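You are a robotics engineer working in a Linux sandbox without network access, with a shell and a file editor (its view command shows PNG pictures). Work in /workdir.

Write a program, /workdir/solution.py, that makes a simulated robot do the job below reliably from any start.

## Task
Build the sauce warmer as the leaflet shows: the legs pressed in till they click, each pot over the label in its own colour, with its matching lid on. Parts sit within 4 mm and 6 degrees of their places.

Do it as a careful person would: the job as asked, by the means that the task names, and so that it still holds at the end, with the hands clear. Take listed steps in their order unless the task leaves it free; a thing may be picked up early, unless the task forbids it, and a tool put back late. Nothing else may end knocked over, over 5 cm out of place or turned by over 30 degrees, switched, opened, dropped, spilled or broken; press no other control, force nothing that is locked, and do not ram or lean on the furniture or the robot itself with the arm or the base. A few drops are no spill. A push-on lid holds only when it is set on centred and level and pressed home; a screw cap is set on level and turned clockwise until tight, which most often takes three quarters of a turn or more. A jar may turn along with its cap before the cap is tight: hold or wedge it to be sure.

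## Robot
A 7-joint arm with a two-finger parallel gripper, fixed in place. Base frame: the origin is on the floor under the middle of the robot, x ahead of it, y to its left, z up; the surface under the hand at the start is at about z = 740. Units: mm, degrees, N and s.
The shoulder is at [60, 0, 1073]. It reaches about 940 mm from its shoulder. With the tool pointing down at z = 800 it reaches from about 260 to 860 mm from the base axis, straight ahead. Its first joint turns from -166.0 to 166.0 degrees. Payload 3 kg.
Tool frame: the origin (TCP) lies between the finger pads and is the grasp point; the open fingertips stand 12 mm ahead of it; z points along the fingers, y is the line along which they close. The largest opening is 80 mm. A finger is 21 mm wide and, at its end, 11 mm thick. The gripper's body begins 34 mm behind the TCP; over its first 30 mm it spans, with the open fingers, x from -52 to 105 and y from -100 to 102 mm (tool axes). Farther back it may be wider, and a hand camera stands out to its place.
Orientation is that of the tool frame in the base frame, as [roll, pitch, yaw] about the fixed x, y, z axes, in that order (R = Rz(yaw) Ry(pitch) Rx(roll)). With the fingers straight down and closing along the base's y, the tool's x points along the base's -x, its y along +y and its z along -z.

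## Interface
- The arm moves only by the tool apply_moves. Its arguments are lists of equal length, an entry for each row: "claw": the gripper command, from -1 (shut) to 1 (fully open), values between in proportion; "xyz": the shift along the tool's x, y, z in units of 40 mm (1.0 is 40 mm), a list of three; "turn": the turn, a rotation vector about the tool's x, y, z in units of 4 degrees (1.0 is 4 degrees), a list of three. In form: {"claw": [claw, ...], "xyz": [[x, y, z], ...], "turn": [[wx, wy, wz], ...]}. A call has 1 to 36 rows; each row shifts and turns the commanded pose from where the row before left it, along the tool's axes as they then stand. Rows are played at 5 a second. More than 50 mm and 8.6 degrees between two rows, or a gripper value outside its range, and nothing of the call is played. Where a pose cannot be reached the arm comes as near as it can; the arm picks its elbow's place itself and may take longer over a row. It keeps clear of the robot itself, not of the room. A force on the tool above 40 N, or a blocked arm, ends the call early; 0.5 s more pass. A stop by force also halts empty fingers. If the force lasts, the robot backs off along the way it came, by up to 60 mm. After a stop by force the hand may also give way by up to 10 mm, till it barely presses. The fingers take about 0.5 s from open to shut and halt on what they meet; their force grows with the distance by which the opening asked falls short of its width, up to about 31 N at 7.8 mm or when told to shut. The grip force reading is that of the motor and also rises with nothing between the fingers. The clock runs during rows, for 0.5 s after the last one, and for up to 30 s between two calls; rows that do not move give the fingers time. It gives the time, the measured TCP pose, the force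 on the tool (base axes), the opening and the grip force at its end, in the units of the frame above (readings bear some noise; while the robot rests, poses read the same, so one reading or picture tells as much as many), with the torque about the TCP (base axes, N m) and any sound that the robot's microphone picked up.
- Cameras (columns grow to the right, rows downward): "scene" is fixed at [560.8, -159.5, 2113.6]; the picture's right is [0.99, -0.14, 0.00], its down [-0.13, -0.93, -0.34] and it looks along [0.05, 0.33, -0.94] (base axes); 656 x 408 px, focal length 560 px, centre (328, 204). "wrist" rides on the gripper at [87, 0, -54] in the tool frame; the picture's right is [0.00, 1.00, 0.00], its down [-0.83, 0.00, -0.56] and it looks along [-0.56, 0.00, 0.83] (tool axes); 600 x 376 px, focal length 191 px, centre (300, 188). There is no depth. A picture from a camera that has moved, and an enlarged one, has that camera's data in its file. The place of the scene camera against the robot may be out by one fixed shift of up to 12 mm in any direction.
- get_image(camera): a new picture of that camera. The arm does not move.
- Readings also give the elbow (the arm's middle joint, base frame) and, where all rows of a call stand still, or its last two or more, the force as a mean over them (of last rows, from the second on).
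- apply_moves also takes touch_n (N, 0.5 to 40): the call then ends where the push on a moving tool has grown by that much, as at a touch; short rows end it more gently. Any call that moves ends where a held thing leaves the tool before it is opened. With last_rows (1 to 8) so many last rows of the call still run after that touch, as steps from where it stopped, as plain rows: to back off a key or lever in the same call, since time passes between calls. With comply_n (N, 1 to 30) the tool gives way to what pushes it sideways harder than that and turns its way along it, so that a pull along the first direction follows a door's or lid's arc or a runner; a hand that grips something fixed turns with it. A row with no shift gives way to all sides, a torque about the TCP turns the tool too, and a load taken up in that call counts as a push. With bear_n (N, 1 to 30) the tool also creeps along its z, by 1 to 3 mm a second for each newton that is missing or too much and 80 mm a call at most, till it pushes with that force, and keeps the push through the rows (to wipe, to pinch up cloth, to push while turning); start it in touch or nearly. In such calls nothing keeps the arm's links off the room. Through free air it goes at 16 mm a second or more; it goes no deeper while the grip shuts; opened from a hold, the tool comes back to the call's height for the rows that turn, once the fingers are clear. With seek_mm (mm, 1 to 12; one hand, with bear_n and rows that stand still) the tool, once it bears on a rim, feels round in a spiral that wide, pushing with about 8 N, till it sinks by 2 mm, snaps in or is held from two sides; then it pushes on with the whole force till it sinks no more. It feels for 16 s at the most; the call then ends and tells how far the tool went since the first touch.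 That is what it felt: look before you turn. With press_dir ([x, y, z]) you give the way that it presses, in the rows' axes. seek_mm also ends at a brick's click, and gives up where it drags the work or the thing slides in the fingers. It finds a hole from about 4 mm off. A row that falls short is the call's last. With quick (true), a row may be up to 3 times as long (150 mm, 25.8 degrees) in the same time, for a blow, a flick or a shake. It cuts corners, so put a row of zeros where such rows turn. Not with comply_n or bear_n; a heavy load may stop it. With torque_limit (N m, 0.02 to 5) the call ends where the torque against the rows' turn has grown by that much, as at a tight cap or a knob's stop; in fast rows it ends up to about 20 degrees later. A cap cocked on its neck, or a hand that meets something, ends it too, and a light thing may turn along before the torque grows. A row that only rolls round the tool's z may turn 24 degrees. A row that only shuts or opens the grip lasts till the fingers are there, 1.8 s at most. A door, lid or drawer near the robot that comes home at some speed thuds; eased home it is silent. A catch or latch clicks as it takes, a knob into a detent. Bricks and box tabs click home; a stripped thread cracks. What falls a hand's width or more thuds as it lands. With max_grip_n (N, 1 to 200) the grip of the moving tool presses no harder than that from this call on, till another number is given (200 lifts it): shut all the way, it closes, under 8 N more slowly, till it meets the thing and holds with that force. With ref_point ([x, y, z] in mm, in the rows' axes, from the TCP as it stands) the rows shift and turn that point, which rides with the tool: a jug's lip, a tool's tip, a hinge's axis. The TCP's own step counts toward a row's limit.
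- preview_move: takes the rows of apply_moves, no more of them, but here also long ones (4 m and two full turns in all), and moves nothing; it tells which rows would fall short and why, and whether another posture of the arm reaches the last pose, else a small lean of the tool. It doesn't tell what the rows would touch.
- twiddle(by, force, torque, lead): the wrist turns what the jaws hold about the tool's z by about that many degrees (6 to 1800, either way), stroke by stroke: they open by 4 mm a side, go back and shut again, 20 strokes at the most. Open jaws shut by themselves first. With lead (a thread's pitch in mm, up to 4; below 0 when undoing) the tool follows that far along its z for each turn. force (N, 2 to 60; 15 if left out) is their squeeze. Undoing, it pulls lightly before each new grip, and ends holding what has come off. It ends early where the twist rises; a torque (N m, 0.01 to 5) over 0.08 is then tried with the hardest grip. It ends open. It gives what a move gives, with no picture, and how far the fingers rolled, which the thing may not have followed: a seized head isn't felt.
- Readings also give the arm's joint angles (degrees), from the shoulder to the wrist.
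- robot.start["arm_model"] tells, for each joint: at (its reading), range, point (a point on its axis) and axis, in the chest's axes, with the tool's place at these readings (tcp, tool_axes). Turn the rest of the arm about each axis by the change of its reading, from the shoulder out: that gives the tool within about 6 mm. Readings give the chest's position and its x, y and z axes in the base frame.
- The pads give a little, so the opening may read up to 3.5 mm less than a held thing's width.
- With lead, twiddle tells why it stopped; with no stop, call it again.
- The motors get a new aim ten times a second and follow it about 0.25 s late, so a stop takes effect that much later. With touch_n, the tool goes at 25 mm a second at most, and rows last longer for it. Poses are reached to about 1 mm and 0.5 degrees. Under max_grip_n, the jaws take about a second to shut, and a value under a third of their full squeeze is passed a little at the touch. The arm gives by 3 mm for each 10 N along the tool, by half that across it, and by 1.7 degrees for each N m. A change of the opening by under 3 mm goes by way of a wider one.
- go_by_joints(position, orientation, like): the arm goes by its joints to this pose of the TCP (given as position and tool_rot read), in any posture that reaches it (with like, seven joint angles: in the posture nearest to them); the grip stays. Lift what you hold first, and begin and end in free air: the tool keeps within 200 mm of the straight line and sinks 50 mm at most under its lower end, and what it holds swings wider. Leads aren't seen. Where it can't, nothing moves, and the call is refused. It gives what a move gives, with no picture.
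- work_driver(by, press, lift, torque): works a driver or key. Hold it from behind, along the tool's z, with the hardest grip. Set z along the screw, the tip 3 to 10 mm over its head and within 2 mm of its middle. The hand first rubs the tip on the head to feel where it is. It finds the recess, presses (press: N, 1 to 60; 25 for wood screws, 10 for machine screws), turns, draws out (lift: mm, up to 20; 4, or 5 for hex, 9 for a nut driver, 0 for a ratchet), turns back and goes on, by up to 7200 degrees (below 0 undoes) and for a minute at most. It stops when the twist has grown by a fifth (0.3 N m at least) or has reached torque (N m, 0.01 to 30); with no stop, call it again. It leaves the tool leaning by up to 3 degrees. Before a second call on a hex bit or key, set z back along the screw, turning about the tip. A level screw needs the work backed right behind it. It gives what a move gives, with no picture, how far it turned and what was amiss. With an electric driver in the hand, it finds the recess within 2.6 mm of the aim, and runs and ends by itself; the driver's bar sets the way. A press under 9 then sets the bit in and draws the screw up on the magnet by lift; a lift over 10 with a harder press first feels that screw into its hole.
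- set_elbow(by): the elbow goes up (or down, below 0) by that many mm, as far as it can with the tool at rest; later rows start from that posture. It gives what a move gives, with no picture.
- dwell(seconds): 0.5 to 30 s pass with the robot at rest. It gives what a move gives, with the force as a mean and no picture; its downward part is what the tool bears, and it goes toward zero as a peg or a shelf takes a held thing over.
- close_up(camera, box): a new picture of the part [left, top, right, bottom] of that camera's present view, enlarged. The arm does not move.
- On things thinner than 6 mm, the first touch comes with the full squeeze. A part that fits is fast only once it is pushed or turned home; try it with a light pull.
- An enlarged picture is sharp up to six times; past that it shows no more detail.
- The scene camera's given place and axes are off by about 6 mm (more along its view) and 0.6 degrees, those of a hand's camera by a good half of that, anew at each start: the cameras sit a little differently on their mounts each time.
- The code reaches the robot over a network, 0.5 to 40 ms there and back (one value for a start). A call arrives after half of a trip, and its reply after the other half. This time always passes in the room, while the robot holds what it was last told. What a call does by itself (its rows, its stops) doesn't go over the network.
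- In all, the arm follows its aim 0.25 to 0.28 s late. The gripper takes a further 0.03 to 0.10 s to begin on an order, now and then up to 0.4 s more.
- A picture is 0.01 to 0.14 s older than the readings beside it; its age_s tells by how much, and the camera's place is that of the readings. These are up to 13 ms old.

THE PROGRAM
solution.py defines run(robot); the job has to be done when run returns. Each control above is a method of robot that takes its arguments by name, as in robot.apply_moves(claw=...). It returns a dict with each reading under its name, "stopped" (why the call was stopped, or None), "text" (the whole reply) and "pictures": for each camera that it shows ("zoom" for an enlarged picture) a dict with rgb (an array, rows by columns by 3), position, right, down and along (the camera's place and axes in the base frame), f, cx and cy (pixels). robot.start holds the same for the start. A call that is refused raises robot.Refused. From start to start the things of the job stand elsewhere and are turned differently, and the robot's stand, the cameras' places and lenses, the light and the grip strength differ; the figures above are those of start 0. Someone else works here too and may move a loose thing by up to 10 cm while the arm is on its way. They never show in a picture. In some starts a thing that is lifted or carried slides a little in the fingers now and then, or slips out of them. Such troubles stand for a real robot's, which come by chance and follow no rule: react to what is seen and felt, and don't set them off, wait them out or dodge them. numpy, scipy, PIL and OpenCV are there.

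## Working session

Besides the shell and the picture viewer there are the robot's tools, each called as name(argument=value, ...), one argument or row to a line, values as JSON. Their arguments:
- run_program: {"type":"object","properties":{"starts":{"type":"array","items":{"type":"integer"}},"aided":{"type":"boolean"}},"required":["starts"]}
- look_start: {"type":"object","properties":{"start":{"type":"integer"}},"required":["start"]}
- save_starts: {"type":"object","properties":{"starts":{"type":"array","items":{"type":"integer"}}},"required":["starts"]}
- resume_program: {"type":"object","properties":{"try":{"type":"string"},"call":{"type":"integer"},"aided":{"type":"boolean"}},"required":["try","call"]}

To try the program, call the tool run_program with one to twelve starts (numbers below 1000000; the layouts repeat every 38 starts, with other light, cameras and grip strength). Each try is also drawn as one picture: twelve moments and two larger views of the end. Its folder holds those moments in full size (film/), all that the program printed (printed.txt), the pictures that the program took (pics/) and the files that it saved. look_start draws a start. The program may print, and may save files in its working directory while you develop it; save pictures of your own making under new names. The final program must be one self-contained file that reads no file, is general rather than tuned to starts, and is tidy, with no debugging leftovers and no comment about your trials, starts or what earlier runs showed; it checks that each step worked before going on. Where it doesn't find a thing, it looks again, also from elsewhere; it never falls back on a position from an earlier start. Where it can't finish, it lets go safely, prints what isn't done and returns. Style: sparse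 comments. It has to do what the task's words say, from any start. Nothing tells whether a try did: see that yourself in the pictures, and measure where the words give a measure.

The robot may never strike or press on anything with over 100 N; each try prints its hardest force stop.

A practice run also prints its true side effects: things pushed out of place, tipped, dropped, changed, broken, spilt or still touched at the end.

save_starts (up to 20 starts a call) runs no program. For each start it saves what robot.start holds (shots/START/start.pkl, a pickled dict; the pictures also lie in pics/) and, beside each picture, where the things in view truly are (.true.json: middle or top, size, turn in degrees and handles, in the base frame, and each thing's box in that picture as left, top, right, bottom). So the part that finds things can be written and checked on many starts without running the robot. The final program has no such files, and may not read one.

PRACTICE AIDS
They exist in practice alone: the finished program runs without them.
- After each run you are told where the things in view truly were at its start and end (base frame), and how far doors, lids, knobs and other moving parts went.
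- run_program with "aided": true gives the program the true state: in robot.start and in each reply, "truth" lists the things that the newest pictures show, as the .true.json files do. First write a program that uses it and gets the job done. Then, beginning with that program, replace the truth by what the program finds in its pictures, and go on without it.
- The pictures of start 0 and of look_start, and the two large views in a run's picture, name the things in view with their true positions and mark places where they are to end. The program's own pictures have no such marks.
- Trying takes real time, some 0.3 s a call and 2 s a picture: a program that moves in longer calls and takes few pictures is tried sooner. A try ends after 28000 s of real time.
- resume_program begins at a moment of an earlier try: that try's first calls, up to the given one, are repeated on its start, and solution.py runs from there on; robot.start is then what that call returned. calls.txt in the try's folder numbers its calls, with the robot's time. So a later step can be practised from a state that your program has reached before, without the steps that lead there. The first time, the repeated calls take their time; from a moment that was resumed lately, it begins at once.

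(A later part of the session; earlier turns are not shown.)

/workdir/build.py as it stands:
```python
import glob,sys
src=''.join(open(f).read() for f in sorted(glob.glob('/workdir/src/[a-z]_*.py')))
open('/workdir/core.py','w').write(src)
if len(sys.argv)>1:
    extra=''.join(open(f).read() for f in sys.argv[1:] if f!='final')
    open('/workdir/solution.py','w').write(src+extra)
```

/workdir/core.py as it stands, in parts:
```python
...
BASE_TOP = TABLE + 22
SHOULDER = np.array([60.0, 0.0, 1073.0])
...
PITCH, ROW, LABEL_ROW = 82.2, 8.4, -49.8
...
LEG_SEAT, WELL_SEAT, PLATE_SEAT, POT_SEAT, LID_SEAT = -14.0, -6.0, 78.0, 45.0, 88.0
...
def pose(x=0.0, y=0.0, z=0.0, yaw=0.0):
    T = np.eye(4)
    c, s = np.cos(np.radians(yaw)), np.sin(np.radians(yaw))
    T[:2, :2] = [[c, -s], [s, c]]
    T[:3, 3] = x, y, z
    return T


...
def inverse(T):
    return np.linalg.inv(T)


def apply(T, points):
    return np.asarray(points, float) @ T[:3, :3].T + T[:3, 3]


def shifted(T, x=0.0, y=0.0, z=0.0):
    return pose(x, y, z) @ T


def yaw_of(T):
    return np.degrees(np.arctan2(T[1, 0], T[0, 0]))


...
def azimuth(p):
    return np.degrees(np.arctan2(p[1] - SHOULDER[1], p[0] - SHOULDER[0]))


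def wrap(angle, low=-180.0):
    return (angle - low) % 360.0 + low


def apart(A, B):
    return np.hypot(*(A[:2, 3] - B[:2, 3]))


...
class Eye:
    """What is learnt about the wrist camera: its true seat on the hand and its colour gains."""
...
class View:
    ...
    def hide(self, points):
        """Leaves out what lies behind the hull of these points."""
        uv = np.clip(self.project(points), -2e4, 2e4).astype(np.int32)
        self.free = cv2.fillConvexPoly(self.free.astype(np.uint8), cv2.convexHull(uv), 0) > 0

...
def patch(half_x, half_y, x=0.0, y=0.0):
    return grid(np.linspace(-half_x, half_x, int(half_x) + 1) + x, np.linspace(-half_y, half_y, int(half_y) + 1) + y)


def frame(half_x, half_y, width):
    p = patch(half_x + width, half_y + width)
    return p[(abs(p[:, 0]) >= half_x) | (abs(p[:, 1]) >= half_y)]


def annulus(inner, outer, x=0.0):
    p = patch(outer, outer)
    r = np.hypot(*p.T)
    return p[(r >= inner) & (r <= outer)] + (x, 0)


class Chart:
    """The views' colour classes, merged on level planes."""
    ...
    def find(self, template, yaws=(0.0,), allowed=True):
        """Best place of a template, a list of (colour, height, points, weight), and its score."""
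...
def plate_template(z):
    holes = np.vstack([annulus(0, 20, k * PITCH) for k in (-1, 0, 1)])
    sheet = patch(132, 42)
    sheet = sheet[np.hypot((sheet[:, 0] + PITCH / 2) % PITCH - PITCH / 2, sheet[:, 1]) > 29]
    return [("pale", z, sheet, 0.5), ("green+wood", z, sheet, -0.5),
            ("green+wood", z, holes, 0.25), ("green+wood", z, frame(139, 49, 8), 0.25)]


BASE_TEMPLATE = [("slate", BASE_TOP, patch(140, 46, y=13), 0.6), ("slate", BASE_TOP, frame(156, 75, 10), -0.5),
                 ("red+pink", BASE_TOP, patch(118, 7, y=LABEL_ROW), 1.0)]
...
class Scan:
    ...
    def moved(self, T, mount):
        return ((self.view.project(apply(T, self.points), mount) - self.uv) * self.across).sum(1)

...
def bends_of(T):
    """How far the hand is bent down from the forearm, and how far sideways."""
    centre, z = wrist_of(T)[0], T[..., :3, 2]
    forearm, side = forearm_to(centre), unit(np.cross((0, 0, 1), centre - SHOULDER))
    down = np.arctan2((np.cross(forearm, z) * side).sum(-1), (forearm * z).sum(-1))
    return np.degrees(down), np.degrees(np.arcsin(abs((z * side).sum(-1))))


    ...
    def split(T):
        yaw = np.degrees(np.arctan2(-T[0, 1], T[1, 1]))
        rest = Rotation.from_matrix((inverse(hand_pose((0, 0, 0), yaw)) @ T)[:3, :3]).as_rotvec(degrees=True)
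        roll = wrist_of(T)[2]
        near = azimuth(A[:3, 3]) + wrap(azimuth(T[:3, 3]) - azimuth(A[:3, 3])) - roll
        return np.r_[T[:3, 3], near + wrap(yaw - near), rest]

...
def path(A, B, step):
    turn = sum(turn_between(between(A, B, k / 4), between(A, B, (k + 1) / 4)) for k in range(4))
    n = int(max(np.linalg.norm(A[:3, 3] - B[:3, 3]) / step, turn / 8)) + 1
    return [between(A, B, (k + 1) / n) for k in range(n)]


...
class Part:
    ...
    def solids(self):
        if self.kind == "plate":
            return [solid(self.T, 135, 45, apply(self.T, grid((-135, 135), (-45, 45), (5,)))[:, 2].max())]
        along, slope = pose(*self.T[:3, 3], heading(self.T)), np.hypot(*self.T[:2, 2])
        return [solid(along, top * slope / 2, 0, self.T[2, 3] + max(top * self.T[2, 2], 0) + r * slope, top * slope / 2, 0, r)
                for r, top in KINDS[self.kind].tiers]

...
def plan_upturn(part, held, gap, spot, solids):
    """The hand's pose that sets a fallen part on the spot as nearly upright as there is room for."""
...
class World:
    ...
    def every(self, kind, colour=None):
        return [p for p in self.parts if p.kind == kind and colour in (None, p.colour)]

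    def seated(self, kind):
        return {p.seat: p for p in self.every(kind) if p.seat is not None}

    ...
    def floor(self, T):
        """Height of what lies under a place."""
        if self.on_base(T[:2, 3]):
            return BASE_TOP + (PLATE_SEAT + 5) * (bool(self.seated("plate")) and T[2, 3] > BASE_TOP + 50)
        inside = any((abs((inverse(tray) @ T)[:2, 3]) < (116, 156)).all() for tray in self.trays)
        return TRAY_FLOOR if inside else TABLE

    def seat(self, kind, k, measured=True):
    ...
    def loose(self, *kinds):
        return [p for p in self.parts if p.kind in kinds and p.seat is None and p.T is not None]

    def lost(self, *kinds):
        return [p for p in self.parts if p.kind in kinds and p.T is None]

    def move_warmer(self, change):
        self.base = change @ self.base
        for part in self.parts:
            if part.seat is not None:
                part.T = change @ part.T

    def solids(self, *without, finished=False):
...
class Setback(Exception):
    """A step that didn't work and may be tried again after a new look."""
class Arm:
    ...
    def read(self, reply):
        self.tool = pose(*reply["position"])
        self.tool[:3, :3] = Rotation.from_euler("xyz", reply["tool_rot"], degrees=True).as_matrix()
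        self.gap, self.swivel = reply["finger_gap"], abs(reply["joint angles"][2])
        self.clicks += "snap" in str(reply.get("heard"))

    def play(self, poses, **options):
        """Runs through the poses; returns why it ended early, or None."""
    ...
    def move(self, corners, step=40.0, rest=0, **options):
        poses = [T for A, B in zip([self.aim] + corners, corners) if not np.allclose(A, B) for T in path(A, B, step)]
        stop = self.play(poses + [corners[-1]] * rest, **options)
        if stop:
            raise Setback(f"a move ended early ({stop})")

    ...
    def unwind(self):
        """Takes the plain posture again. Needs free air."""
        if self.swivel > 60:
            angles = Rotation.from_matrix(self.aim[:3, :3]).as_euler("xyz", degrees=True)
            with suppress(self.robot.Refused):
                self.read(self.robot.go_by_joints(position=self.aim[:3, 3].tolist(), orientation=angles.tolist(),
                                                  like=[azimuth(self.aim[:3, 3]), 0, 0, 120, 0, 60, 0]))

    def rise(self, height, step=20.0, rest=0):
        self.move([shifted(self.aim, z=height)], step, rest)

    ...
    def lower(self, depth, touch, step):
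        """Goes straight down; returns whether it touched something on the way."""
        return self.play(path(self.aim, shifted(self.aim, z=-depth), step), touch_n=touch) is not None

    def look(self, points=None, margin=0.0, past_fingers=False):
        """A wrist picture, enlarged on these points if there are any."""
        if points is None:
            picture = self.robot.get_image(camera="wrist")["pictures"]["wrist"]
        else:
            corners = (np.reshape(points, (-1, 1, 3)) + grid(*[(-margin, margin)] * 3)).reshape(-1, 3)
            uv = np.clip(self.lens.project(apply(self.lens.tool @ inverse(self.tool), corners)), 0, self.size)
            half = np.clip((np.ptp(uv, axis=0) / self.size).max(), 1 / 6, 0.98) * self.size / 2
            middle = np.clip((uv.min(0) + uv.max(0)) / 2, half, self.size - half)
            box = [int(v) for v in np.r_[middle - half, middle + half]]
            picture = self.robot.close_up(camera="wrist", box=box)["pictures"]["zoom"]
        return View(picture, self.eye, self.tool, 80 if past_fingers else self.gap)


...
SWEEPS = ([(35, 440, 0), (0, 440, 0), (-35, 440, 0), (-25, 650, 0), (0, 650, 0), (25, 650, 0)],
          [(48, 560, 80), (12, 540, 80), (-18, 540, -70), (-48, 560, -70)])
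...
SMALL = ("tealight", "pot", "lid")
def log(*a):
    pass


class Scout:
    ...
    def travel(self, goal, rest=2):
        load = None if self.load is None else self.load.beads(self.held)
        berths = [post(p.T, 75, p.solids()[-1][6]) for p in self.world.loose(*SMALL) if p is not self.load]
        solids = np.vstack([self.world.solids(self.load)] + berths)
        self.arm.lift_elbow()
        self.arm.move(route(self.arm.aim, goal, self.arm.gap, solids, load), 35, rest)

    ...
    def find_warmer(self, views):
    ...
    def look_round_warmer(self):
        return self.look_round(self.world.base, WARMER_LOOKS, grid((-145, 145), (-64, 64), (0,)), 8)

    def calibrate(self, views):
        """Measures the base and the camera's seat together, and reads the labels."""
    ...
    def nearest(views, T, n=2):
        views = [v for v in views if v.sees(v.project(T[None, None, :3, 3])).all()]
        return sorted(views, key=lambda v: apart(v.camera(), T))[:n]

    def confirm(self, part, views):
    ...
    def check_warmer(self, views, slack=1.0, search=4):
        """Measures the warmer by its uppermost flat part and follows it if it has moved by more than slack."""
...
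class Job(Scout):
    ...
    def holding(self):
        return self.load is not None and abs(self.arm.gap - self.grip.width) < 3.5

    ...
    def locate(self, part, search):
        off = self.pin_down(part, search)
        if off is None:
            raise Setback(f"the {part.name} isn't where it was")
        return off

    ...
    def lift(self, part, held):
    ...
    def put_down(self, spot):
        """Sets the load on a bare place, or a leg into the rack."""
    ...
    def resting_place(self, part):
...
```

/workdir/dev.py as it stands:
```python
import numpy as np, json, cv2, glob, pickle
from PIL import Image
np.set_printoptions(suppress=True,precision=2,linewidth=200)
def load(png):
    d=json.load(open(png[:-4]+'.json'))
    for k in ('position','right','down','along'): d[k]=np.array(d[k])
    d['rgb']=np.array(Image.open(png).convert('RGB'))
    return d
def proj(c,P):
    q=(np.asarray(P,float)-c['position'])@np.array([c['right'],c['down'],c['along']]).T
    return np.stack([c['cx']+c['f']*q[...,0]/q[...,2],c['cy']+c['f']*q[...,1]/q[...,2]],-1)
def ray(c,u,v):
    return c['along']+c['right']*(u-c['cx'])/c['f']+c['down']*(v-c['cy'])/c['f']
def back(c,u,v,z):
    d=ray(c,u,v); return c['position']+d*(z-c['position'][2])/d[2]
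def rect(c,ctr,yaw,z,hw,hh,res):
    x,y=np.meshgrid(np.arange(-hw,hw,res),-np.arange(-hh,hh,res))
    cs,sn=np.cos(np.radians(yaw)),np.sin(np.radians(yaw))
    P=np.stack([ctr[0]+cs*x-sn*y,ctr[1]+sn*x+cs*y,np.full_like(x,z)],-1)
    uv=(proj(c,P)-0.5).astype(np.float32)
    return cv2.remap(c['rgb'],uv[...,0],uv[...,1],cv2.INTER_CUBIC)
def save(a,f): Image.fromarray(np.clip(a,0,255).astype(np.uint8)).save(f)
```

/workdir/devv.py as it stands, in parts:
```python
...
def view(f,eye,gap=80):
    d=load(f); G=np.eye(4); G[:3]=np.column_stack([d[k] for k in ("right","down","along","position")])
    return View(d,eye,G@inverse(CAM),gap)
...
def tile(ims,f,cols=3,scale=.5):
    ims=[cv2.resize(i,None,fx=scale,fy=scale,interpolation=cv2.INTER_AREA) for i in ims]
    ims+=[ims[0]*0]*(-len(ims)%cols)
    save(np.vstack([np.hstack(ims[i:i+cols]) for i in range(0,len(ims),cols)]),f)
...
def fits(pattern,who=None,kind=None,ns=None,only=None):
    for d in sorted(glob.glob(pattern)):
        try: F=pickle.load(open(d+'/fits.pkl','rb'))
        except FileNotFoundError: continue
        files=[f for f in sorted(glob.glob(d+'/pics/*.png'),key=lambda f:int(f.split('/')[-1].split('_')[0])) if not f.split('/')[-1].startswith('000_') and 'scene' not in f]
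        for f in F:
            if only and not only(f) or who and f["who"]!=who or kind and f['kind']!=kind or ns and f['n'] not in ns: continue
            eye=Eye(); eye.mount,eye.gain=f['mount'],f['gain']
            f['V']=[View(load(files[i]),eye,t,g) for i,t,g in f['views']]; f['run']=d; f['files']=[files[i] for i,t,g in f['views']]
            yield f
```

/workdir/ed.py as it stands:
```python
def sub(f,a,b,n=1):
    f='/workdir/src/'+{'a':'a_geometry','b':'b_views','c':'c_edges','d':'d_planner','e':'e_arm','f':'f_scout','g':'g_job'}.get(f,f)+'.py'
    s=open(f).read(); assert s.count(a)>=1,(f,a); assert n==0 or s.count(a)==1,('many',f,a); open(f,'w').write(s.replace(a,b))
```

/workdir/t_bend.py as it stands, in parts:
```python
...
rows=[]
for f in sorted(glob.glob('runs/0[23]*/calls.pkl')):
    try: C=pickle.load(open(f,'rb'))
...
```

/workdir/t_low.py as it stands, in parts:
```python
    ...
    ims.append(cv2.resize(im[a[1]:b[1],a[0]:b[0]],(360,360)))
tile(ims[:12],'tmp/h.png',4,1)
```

```bash
cd /workdir && python3 - <<'EOF'
from ed import sub
# --- arm: getting out of corners
sub('e','''        self.robot, self.eye, self.clicks = robot, Eye(), 0
''','''        self.robot, self.eye, self.clicks, self.cornered = robot, Eye(), 0, False
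''')
sub('e','''                self.aim = self.tool.copy()
                return reply["stopped"] or "the pose wasn't reached"''','''                self.aim, self.cornered = self.tool.copy(), not reply["stopped"]
                return reply["stopped"] or "the pose wasn't reached"''')
sub('e','''        """Takes the plain posture again. Needs free air."""
        if self.swivel > 60:
            angles = Rotation.from_matrix(self.aim[:3, :3]).as_euler("xyz", degrees=True)
            with suppress(self.robot.Refused):
                self.read(self.robot.go_by_joints(position=self.aim[:3, 3].tolist(), orientation=angles.tolist(),
                                                  like=[azimuth(self.aim[:3, 3]), 0, 0, 120, 0, 60, 0]))
''','''        """Rises and takes the plain posture again, if the arm has worked itself into an awkward one."""
        if self.cornered or self.swivel > 60:
            self.play(path(self.aim, shifted(self.aim, z=max(1050 - self.aim[2, 3], 1)), 20))
            facing = azimuth(self.tool[:3, 3])
            goal = apply(pose(*SHOULDER[:2], 1090, facing), (np.clip(apart(self.tool, pose(*SHOULDER)), 440, 600), 0, 0))
            with suppress(self.robot.Refused):
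                self.read(self.robot.go_by_joints(position=goal.tolist(), orientation=[180.0, 0.0, wrap(facing + 180)],
                                                  like=[facing, 0, 0, 120, 0, 60, 0]))
            self.aim, self.cornered = self.tool.copy(), False
''')
# --- scout
sub('f','''        world, views = self.world, []
        for sweep in SWEEPS:''','''        world, views = self.world, []
        self.arm.unwind()
        for sweep in SWEEPS:''')
sub('f','''                if not views:
                    self.arm.unwind()
''','')
sub('f','''            if self.find_warmer(views):
                covered''','''            if world.base is None:
                self.find_base(views)
            elif not self.check_warmer(self.nearest(views, world.base)):
                self.follow_warmer(views)
            if world.base is not None:
                covered''')
sub('f','''    def find_warmer(self, views):
        world = self.world
        if world.base is not None and self.check_warmer(self.nearest(views, world.base)):
            return True
        chart = Chart(views, self.middle, 640, 5)
        base, score = chart.find(BASE_TEMPLATE, np.arange(0, 360, 8))
        log('base', score)
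        if score < 0.4:
            return False
        if world.base is not None:
            world.move_warmer(shifted(base, z=BASE_TOP) @ inverse(world.base))
            return self.check_warmer(self.look_round_warmer(), search=10)
        behind''','''    def find_base(self, views):
        world, chart = self.world, Chart(views, self.middle, 640, 5)
        base, score = chart.find(BASE_TEMPLATE, np.arange(0, 360, 8))
        log('base', score)
        if score < 0.4:
            return
        behind''')
sub('f','''        return self.calibrate(self.look_round_warmer())
''','''        self.calibrate(self.look_round_warmer())

    def follow_warmer(self, views):
        """Finds the warmer again after it has been moved."""
        world, before = self.world, self.world.base
        template = BASE_TEMPLATE + (RAISED_PLATE_TEMPLATE if world.seated("plate") else [])
        base, score = Chart(views, before[:2, 3], 320, 4).find(template, yaw_of(before) + np.arange(-40, 41, 5))
        log('follow', score, (base - before)[:2, 3], wrap(yaw_of(base) - yaw_of(before)))
        if score > 0.3:
            world.move_warmer(shifted(base, z=BASE_TOP) @ inverse(before))
            if not self.check_warmer(self.look_round_warmer(), 0.0, 10):
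                world.move_warmer(before @ inverse(world.base))
''')
sub('f','''            world.base, self.arm.eye.mount = None, np.zeros(6)
            return False
''','''            world.base, self.arm.eye.mount = None, np.zeros(6)
            return
''')
sub('f','''        log(world.labels)
        return True
''','''        log(world.labels)
''')
sub('f','''        open_pots = [pot for k, pot in world.seated("pot").items() if k not in world.seated("lid")]
        for part in world.loose(*SMALL) + open_pots:
            if part.fallen or not self.confirm(part, views):
                part.T = part.seat = None
''','''        for part in world.loose(*SMALL):
            if part.fallen or not self.confirm(part, views):
                part.T = None
''')
sub('f','''            for leg, T in zip(world.lost("leg"), spare):
                leg.T = T
''','''            for leg, T in zip(world.lost("leg"), spare):
                leg.T = T
        for pot in world.seated("pot").values():
            bare = all(lid.T is not None and apart(lid.T, pot.T) > 55 for lid in world.every("lid"))
            if bare and not self.confirm(pot, views):
                pot.T = pot.seat = None
''')
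sub('f','''        if self.bound_for is not None and self.bound_for[0] is part:
            yield self.bound_for[1]''','''        if part.bound_for is not None:
            yield part.bound_for''')
sub('f','''self.chart = self.first_views = self.load = self.held = self.bound_for = None''','''self.chart = self.first_views = self.load = self.held = None''')
sub('d','''    seat: int = None
    floor''','''    seat: int = None
    bound_for: np.ndarray = None
    floor''')
sub('b','''def plate_template(z):
    holes = np.vstack([annulus(0, 20, k * PITCH) for k in (-1, 0, 1)])
    sheet = patch(132, 42)
    sheet = sheet[np.hypot((sheet[:, 0] + PITCH / 2) % PITCH - PITCH / 2, sheet[:, 1]) > 29]
    return [("pale", z, sheet, 0.5), ("green+wood", z, sheet, -0.5),
            ("green+wood", z, holes, 0.25), ("green+wood", z, frame(139, 49, 8), 0.25)]


''','''SHEET = np.array([(x, y) for x, y in patch(132, 42) if np.hypot((x + PITCH / 2) % PITCH - PITCH / 2, y) > 29])
''')
sub('b','''TRAY_TEMPLATE =''','''RAISED_PLATE_TEMPLATE = [("pale", BASE_TOP + PLATE_SEAT + 5, points + (0, ROW), weight)
                         for points, weight in ((SHEET, 0.7), (frame(139, 49, 8), -0.7))]
TRAY_TEMPLATE =''')
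sub('b','''def part_template(kind, colour, floor):''','''def plate_template(z):
    holes = np.vstack([annulus(0, 20, k * PITCH) for k in (-1, 0, 1)])
    return [("pale", z, SHEET, 0.5), ("green+wood", z, SHEET, -0.5),
            ("green+wood", z, holes, 0.25), ("green+wood", z, frame(139, 49, 8), 0.25)]


def part_template(kind, colour, floor):''')
# --- job
sub('g','''        if part.kind == "leg" and self.bound_for is not None:
            view.hide(apply(self.bound_for[1], circle''','''        if part.kind == "leg" and part.bound_for is not None:
            view.hide(apply(part.bound_for, circle''')
sub('g','''        self.bound_for = part, world.seat(kind, k)
''','''        part.bound_for = world.seat(kind, k)
''')
sub('g','''                self.subject, self.bound_for, lid.seat = lid, (lid, seat), None''','''                self.subject, lid.seat = lid, None''')
sub('g','''        if self.locate(part, 4) > 3 or part.fallen:
            raise''','''        if min(self.locate(part, 4), apart(part.T, world.seat(kind, k, measured=False))) > 3.2 or part.fallen:
            raise''')
sub('g','''        self.lift(part, inverse(arm.tool) @ part.T)
        goal = plan_upturn(part, self.held, grip.width + 14, spot, self.world.solids(part))
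        self.travel(shifted(goal, z=40))
        arm.move([shifted(goal, z=12)], 10, 1)
        arm.lower(16, 4, 2)
''','''        self.lift(part, inverse(arm.tool) @ part.T)
        self.set_upright(spot)

    def set_upright(self, spot):
        arm = self.arm
        goal = plan_upturn(self.load, self.held, self.grip.width + 14, spot, self.world.solids(self.load))
        if goal is None:
            raise Setback(f"there is no room to set the {self.load.name} down")
        self.travel(shifted(goal, z=40))
        arm.move([shifted(goal, z=12)], 10, 1)
        arm.lower(16, 4, 2)
''')
sub('g','''        """Carries a fallen part to a bare place and turns it upright there."""''','''        """Carries a fallen part to a bare place and sets it upright there."""''')
sub('d','''        if cost < 6:
            break
    return tool
''','''        if cost < 6:
            break
    return tool if np.isfinite(cost) else None
''')
sub('g','''        if self.holding():
            try:
                arm.rise(40, 12)
                self.put_down(self.resting_place(self.load))
            except Setback:
                if self.holding():
                    arm.lower(250, 5, 5)
        self.load = None''','''        for _ in range(2):
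            if self.holding():
                with suppress(Setback):
                    arm.unwind()
                    arm.rise(40, 12)
                    lying = self.load.kind in SMALL and self.load.fallen
                    (self.set_upright if lying else self.put_down)(self.resting_place(self.load))
        if self.holding():
            arm.lower(400, 5, 5)
        self.load = None''')
EOF
python3 build.py && python3 -c "import core" && grep -n "follow\|warmer\|\] base" runs/035_start112/log.txt | tail -12
```

```text
336:[1020 1596s] warmer 0.12 [-2.97  3.84] -0.17
337:[1020 1596s] base 0.45
338:[1035 1620s] warmer 0.09 [ 9.68 -1.8 ] -0.94
339:[1046 1640s] warmer 0.12 [-4.38 -1.67] 0.75
340:[1046 1640s] base 0.45
341:[1063 1664s] warmer 0.10 [ 3.86 -0.33] -0.42
344:[1082 1690s] warmer 0.10 [2.95 1.1 ] 0.68
345:[1082 1690s] base 0.45
346:[1097 1713s] warmer 0.10 [ 4.15 -1.21] -1.72
347:[1109 1735s] warmer 0.11 [5.06 4.31] 0.80
348:[1109 1735s] base 0.45
349:[1127 1759s] warmer 0.10 [ 1.48 -0.2 ] -0.45
```

```bash
cd /workdir && python3 - <<'EOF'
from ed import sub
sub('g','''            return part.T if spot is None else spot''','''            return pose(*part.T[:2, 3], self.world.floor(part.T)) if spot is None else spot''')
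EOF
python3 build.py; grep -n "TRUTH warmer base\|TRUTH.*plate\|calibrated\|\] base\|\] warmer\|SETBACK" runs/035_start112/log.txt | sed -n 1,400p | awk -F'[][ ]' '{print}' | cut -c1-170 | tail -60 | head -40; ls runs/035_start112/pics | wc -l
```

```text
288:[601 955s] SETBACK no red lid was found
289:[618 980s] warmer 0.08 [1.13 2.82] -0.23
290:[618 980s] base 0.45
291:[634 1004s] warmer 0.11 [ 5.69 -2.65] -1.13
292:[645 1025s] warmer 0.12 [4.46 4.58] -0.21
293:[645 1025s] base 0.45
294:[661 1047s] warmer 0.09 [ 1.97 -1.49] -0.36
295:[661 1047s] SETBACK no red lid was found
296:[680 1074s] warmer 0.09 [ 0.99 -0.29] 1.06
297:[680 1074s] base 0.45
298:[695 1097s] warmer 0.08 [ 1.7  -2.48] -1.85
299:[706 1118s] warmer 0.08 [-4.02  1.63] 0.04
300:[706 1118s] base 0.45
301:[720 1139s] warmer 0.11 [ 1.32 -1.13] -0.96
302:[720 1139s] SETBACK no red lid was found
303:[738 1165s] warmer 0.10 [ 1.46 -3.61] -0.08
304:[738 1165s] base 0.45
305:[752 1188s] warmer 0.10 [ 3.2  -1.83] -0.64
306:[763 1209s] warmer 0.11 [-3.27  1.56] -1.23
307:[763 1209s] base 0.45
308:[778 1230s] warmer 0.10 [ 0.3  -1.74] -1.05
309:[778 1230s] SETBACK no red lid was found
311:[797 1256s] warmer 0.09 [1.34 1.74] -0.63
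312:[797 1256s] base 0.45
313:[812 1280s] warmer 0.11 [ 1.19 -1.61] -1.52
314:[824 1302s] warmer 0.11 [2.18 1.08] 0.58
315:[824 1302s] base 0.45
316:[842 1326s] warmer 0.10 [ 1.75 -1.38] -0.95
317:[842 1326s] SETBACK there is no room to grip the black lid
318:[861 1354s] warmer 0.09 [0.85 1.78] -0.35
319:[861 1354s] base 0.45
320:[876 1378s] warmer 0.10 [5.89 0.61] -1.77
321:[888 1400s] warmer 0.12 [3.76 4.55] -0.14
322:[888 1400s] base 0.45
323:[906 1424s] warmer 0.10 [-0.01 -1.81] -1.73
324:[906 1424s] SETBACK no black lid was found
325:[925 1450s] warmer 0.10 [-0.82  3.69] 0.75
326:[925 1450s] base 0.45
327:[940 1473s] warmer 0.10 [ 3.29 -2.7 ] -1.05
328:[952 1495s] warmer 0.10 [4.17 3.76] 0.51
732
```

```bash
cd /workdir && cat > t_follow.py <<'EOF'
from devv import *
import pickle,sys
np.set_printoptions(suppress=True,precision=2,linewidth=200)
d='runs/035_start112'
C=pickle.load(open(d+'/calls.pkl','rb'))
files=[f for f in sorted(glob.glob(d+'/pics/*.png'),key=lambda f:int(f.split('/')[-1].split('_')[0])) if not f.split('/')[-1].startswith('000_') and 'scene' not in f]
F=pickle.load(open(d+'/fits.pkl','rb'))
eye=Eye(); eye.mount,eye.gain=F[-1]['mount'],F[-1]['gain']
pics=[(n,name,r) for n,name,kw,r in C if name in('get_image','close_up')]
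def V(a,b):
    out=[]
    for i,(n,name,r) in enumerate(pics):
        if a<=n<=b:
            T=pose(*r['position']); T[:3,:3]=Rotation.from_euler('xyz',r['tool_rot'],degrees=True).as_matrix()
            out.append(View(load(files[i]),eye,T,r['finger_gap']))
    return out
for n,name,kw,r in C:
    if 600<n<625:
        for t in r.get('truth') or []:
            if 'base' in t['name'] or 'plate' in t['name']: tr=(n,t['name'],t['centre'],t.get('yaw'),t.get('tilt')); print(tr) if n in(618,) else 0
W=[f for f in F if f['who']=='check_warmer']
print([(f['n'],round(f['out'][1],2)) for f in W][20:50])
good=[f for f in W if f['out'][1]>0.45][-1]; print(good['n'],good['out'][0][:3,3],yaw_of(good['out'][0]))
before=good['out'][0]@inverse(pose(0,ROW,PLATE_SEAT))
views=V(602,618); print(len(views))
for t in (BASE_TEMPLATE,BASE_TEMPLATE+RAISED_PLATE_TEMPLATE,RAISED_PLATE_TEMPLATE):
    b,s=Chart(views,before[:2,3],320,4).find(t,yaw_of(before)+np.arange(-40,41,5)); print(s,b[:2,3],yaw_of(b),(b@pose(0,ROW))[:2,3])
tile([np.clip(v.raw,0,255).astype(np.uint8) for v in V(620,634)],'tmp/h.png',3,1)
EOF
python3 t_follow.py
```

```text
(618, 'slate base', [415.0, 409.0, 751.0], 137.0, 0)
(618, 'warmer plate', [409.0, 404.0, 842.0], -43.0, 0)
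[(507, 0.14), (518, 0.18), (558, 0.16), (574, 0.09), (585, 0.1), (601, 0.1), (618, 0.08), (634, 0.11), (645, 0.12), (661, 0.09), (680, 0.09), (695, 0.08), (706, 0.08), (720, 0.11), (738, 0.1), (752, 0.1), (763, 0.11), (778, 0.1), (797, 0.09), (812, 0.11), (824, 0.11), (842, 0.1), (861, 0.09), (876, 0.1), (888, 0.12), (906, 0.1), (925, 0.1), (940, 0.1), (952, 0.1), (970, 0.1)]
384 [403.72 386.09 840.  ] -39.98730463941131Traceback (most recent call last):
  File "/workdir/t_follow.py", line 25, in <module>
    views=V(602,618); print(len(views))
  File "/workdir/t_follow.py", line 14, in V
    T=pose(*r['position']); T[:3,:3]=Rotation.from_euler('xyz',r['tool_rot'],degrees=True).as_matrix()
            ~^^^^^^^^^^^^
KeyError: 'position'
```

```bash
cd /workdir && python3 - <<'EOF'
s=open('t_follow.py').read()
s=s.replace("pics=[(n,name,r) for n,name,kw,r in C if name in('get_image','close_up')]","""pics=[]
for n,name,kw,r in C:
    if 'position' in r: last=r
    if name in('get_image','close_up'): pics.append((n,name,last))""")
open('t_follow.py','w').write(s)
EOF
python3 t_follow.py | tail -4
```

```text
6
0.26954421401023865 [390.73 385.41] -42.61910066305482 [396.42 391.6 ]
0.623221218585968 [402.38 397.63] -42.55270654778093 [408.06 403.81]
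0.3983953893184662 [402.55 397.79] -42.580244756355974 [408.24 403.98]
```

```bash
cd /workdir
python3 build.py devlog.py && python3 -m pyflakes core.py 2>/dev/null | head
```

```text
(no output)
```

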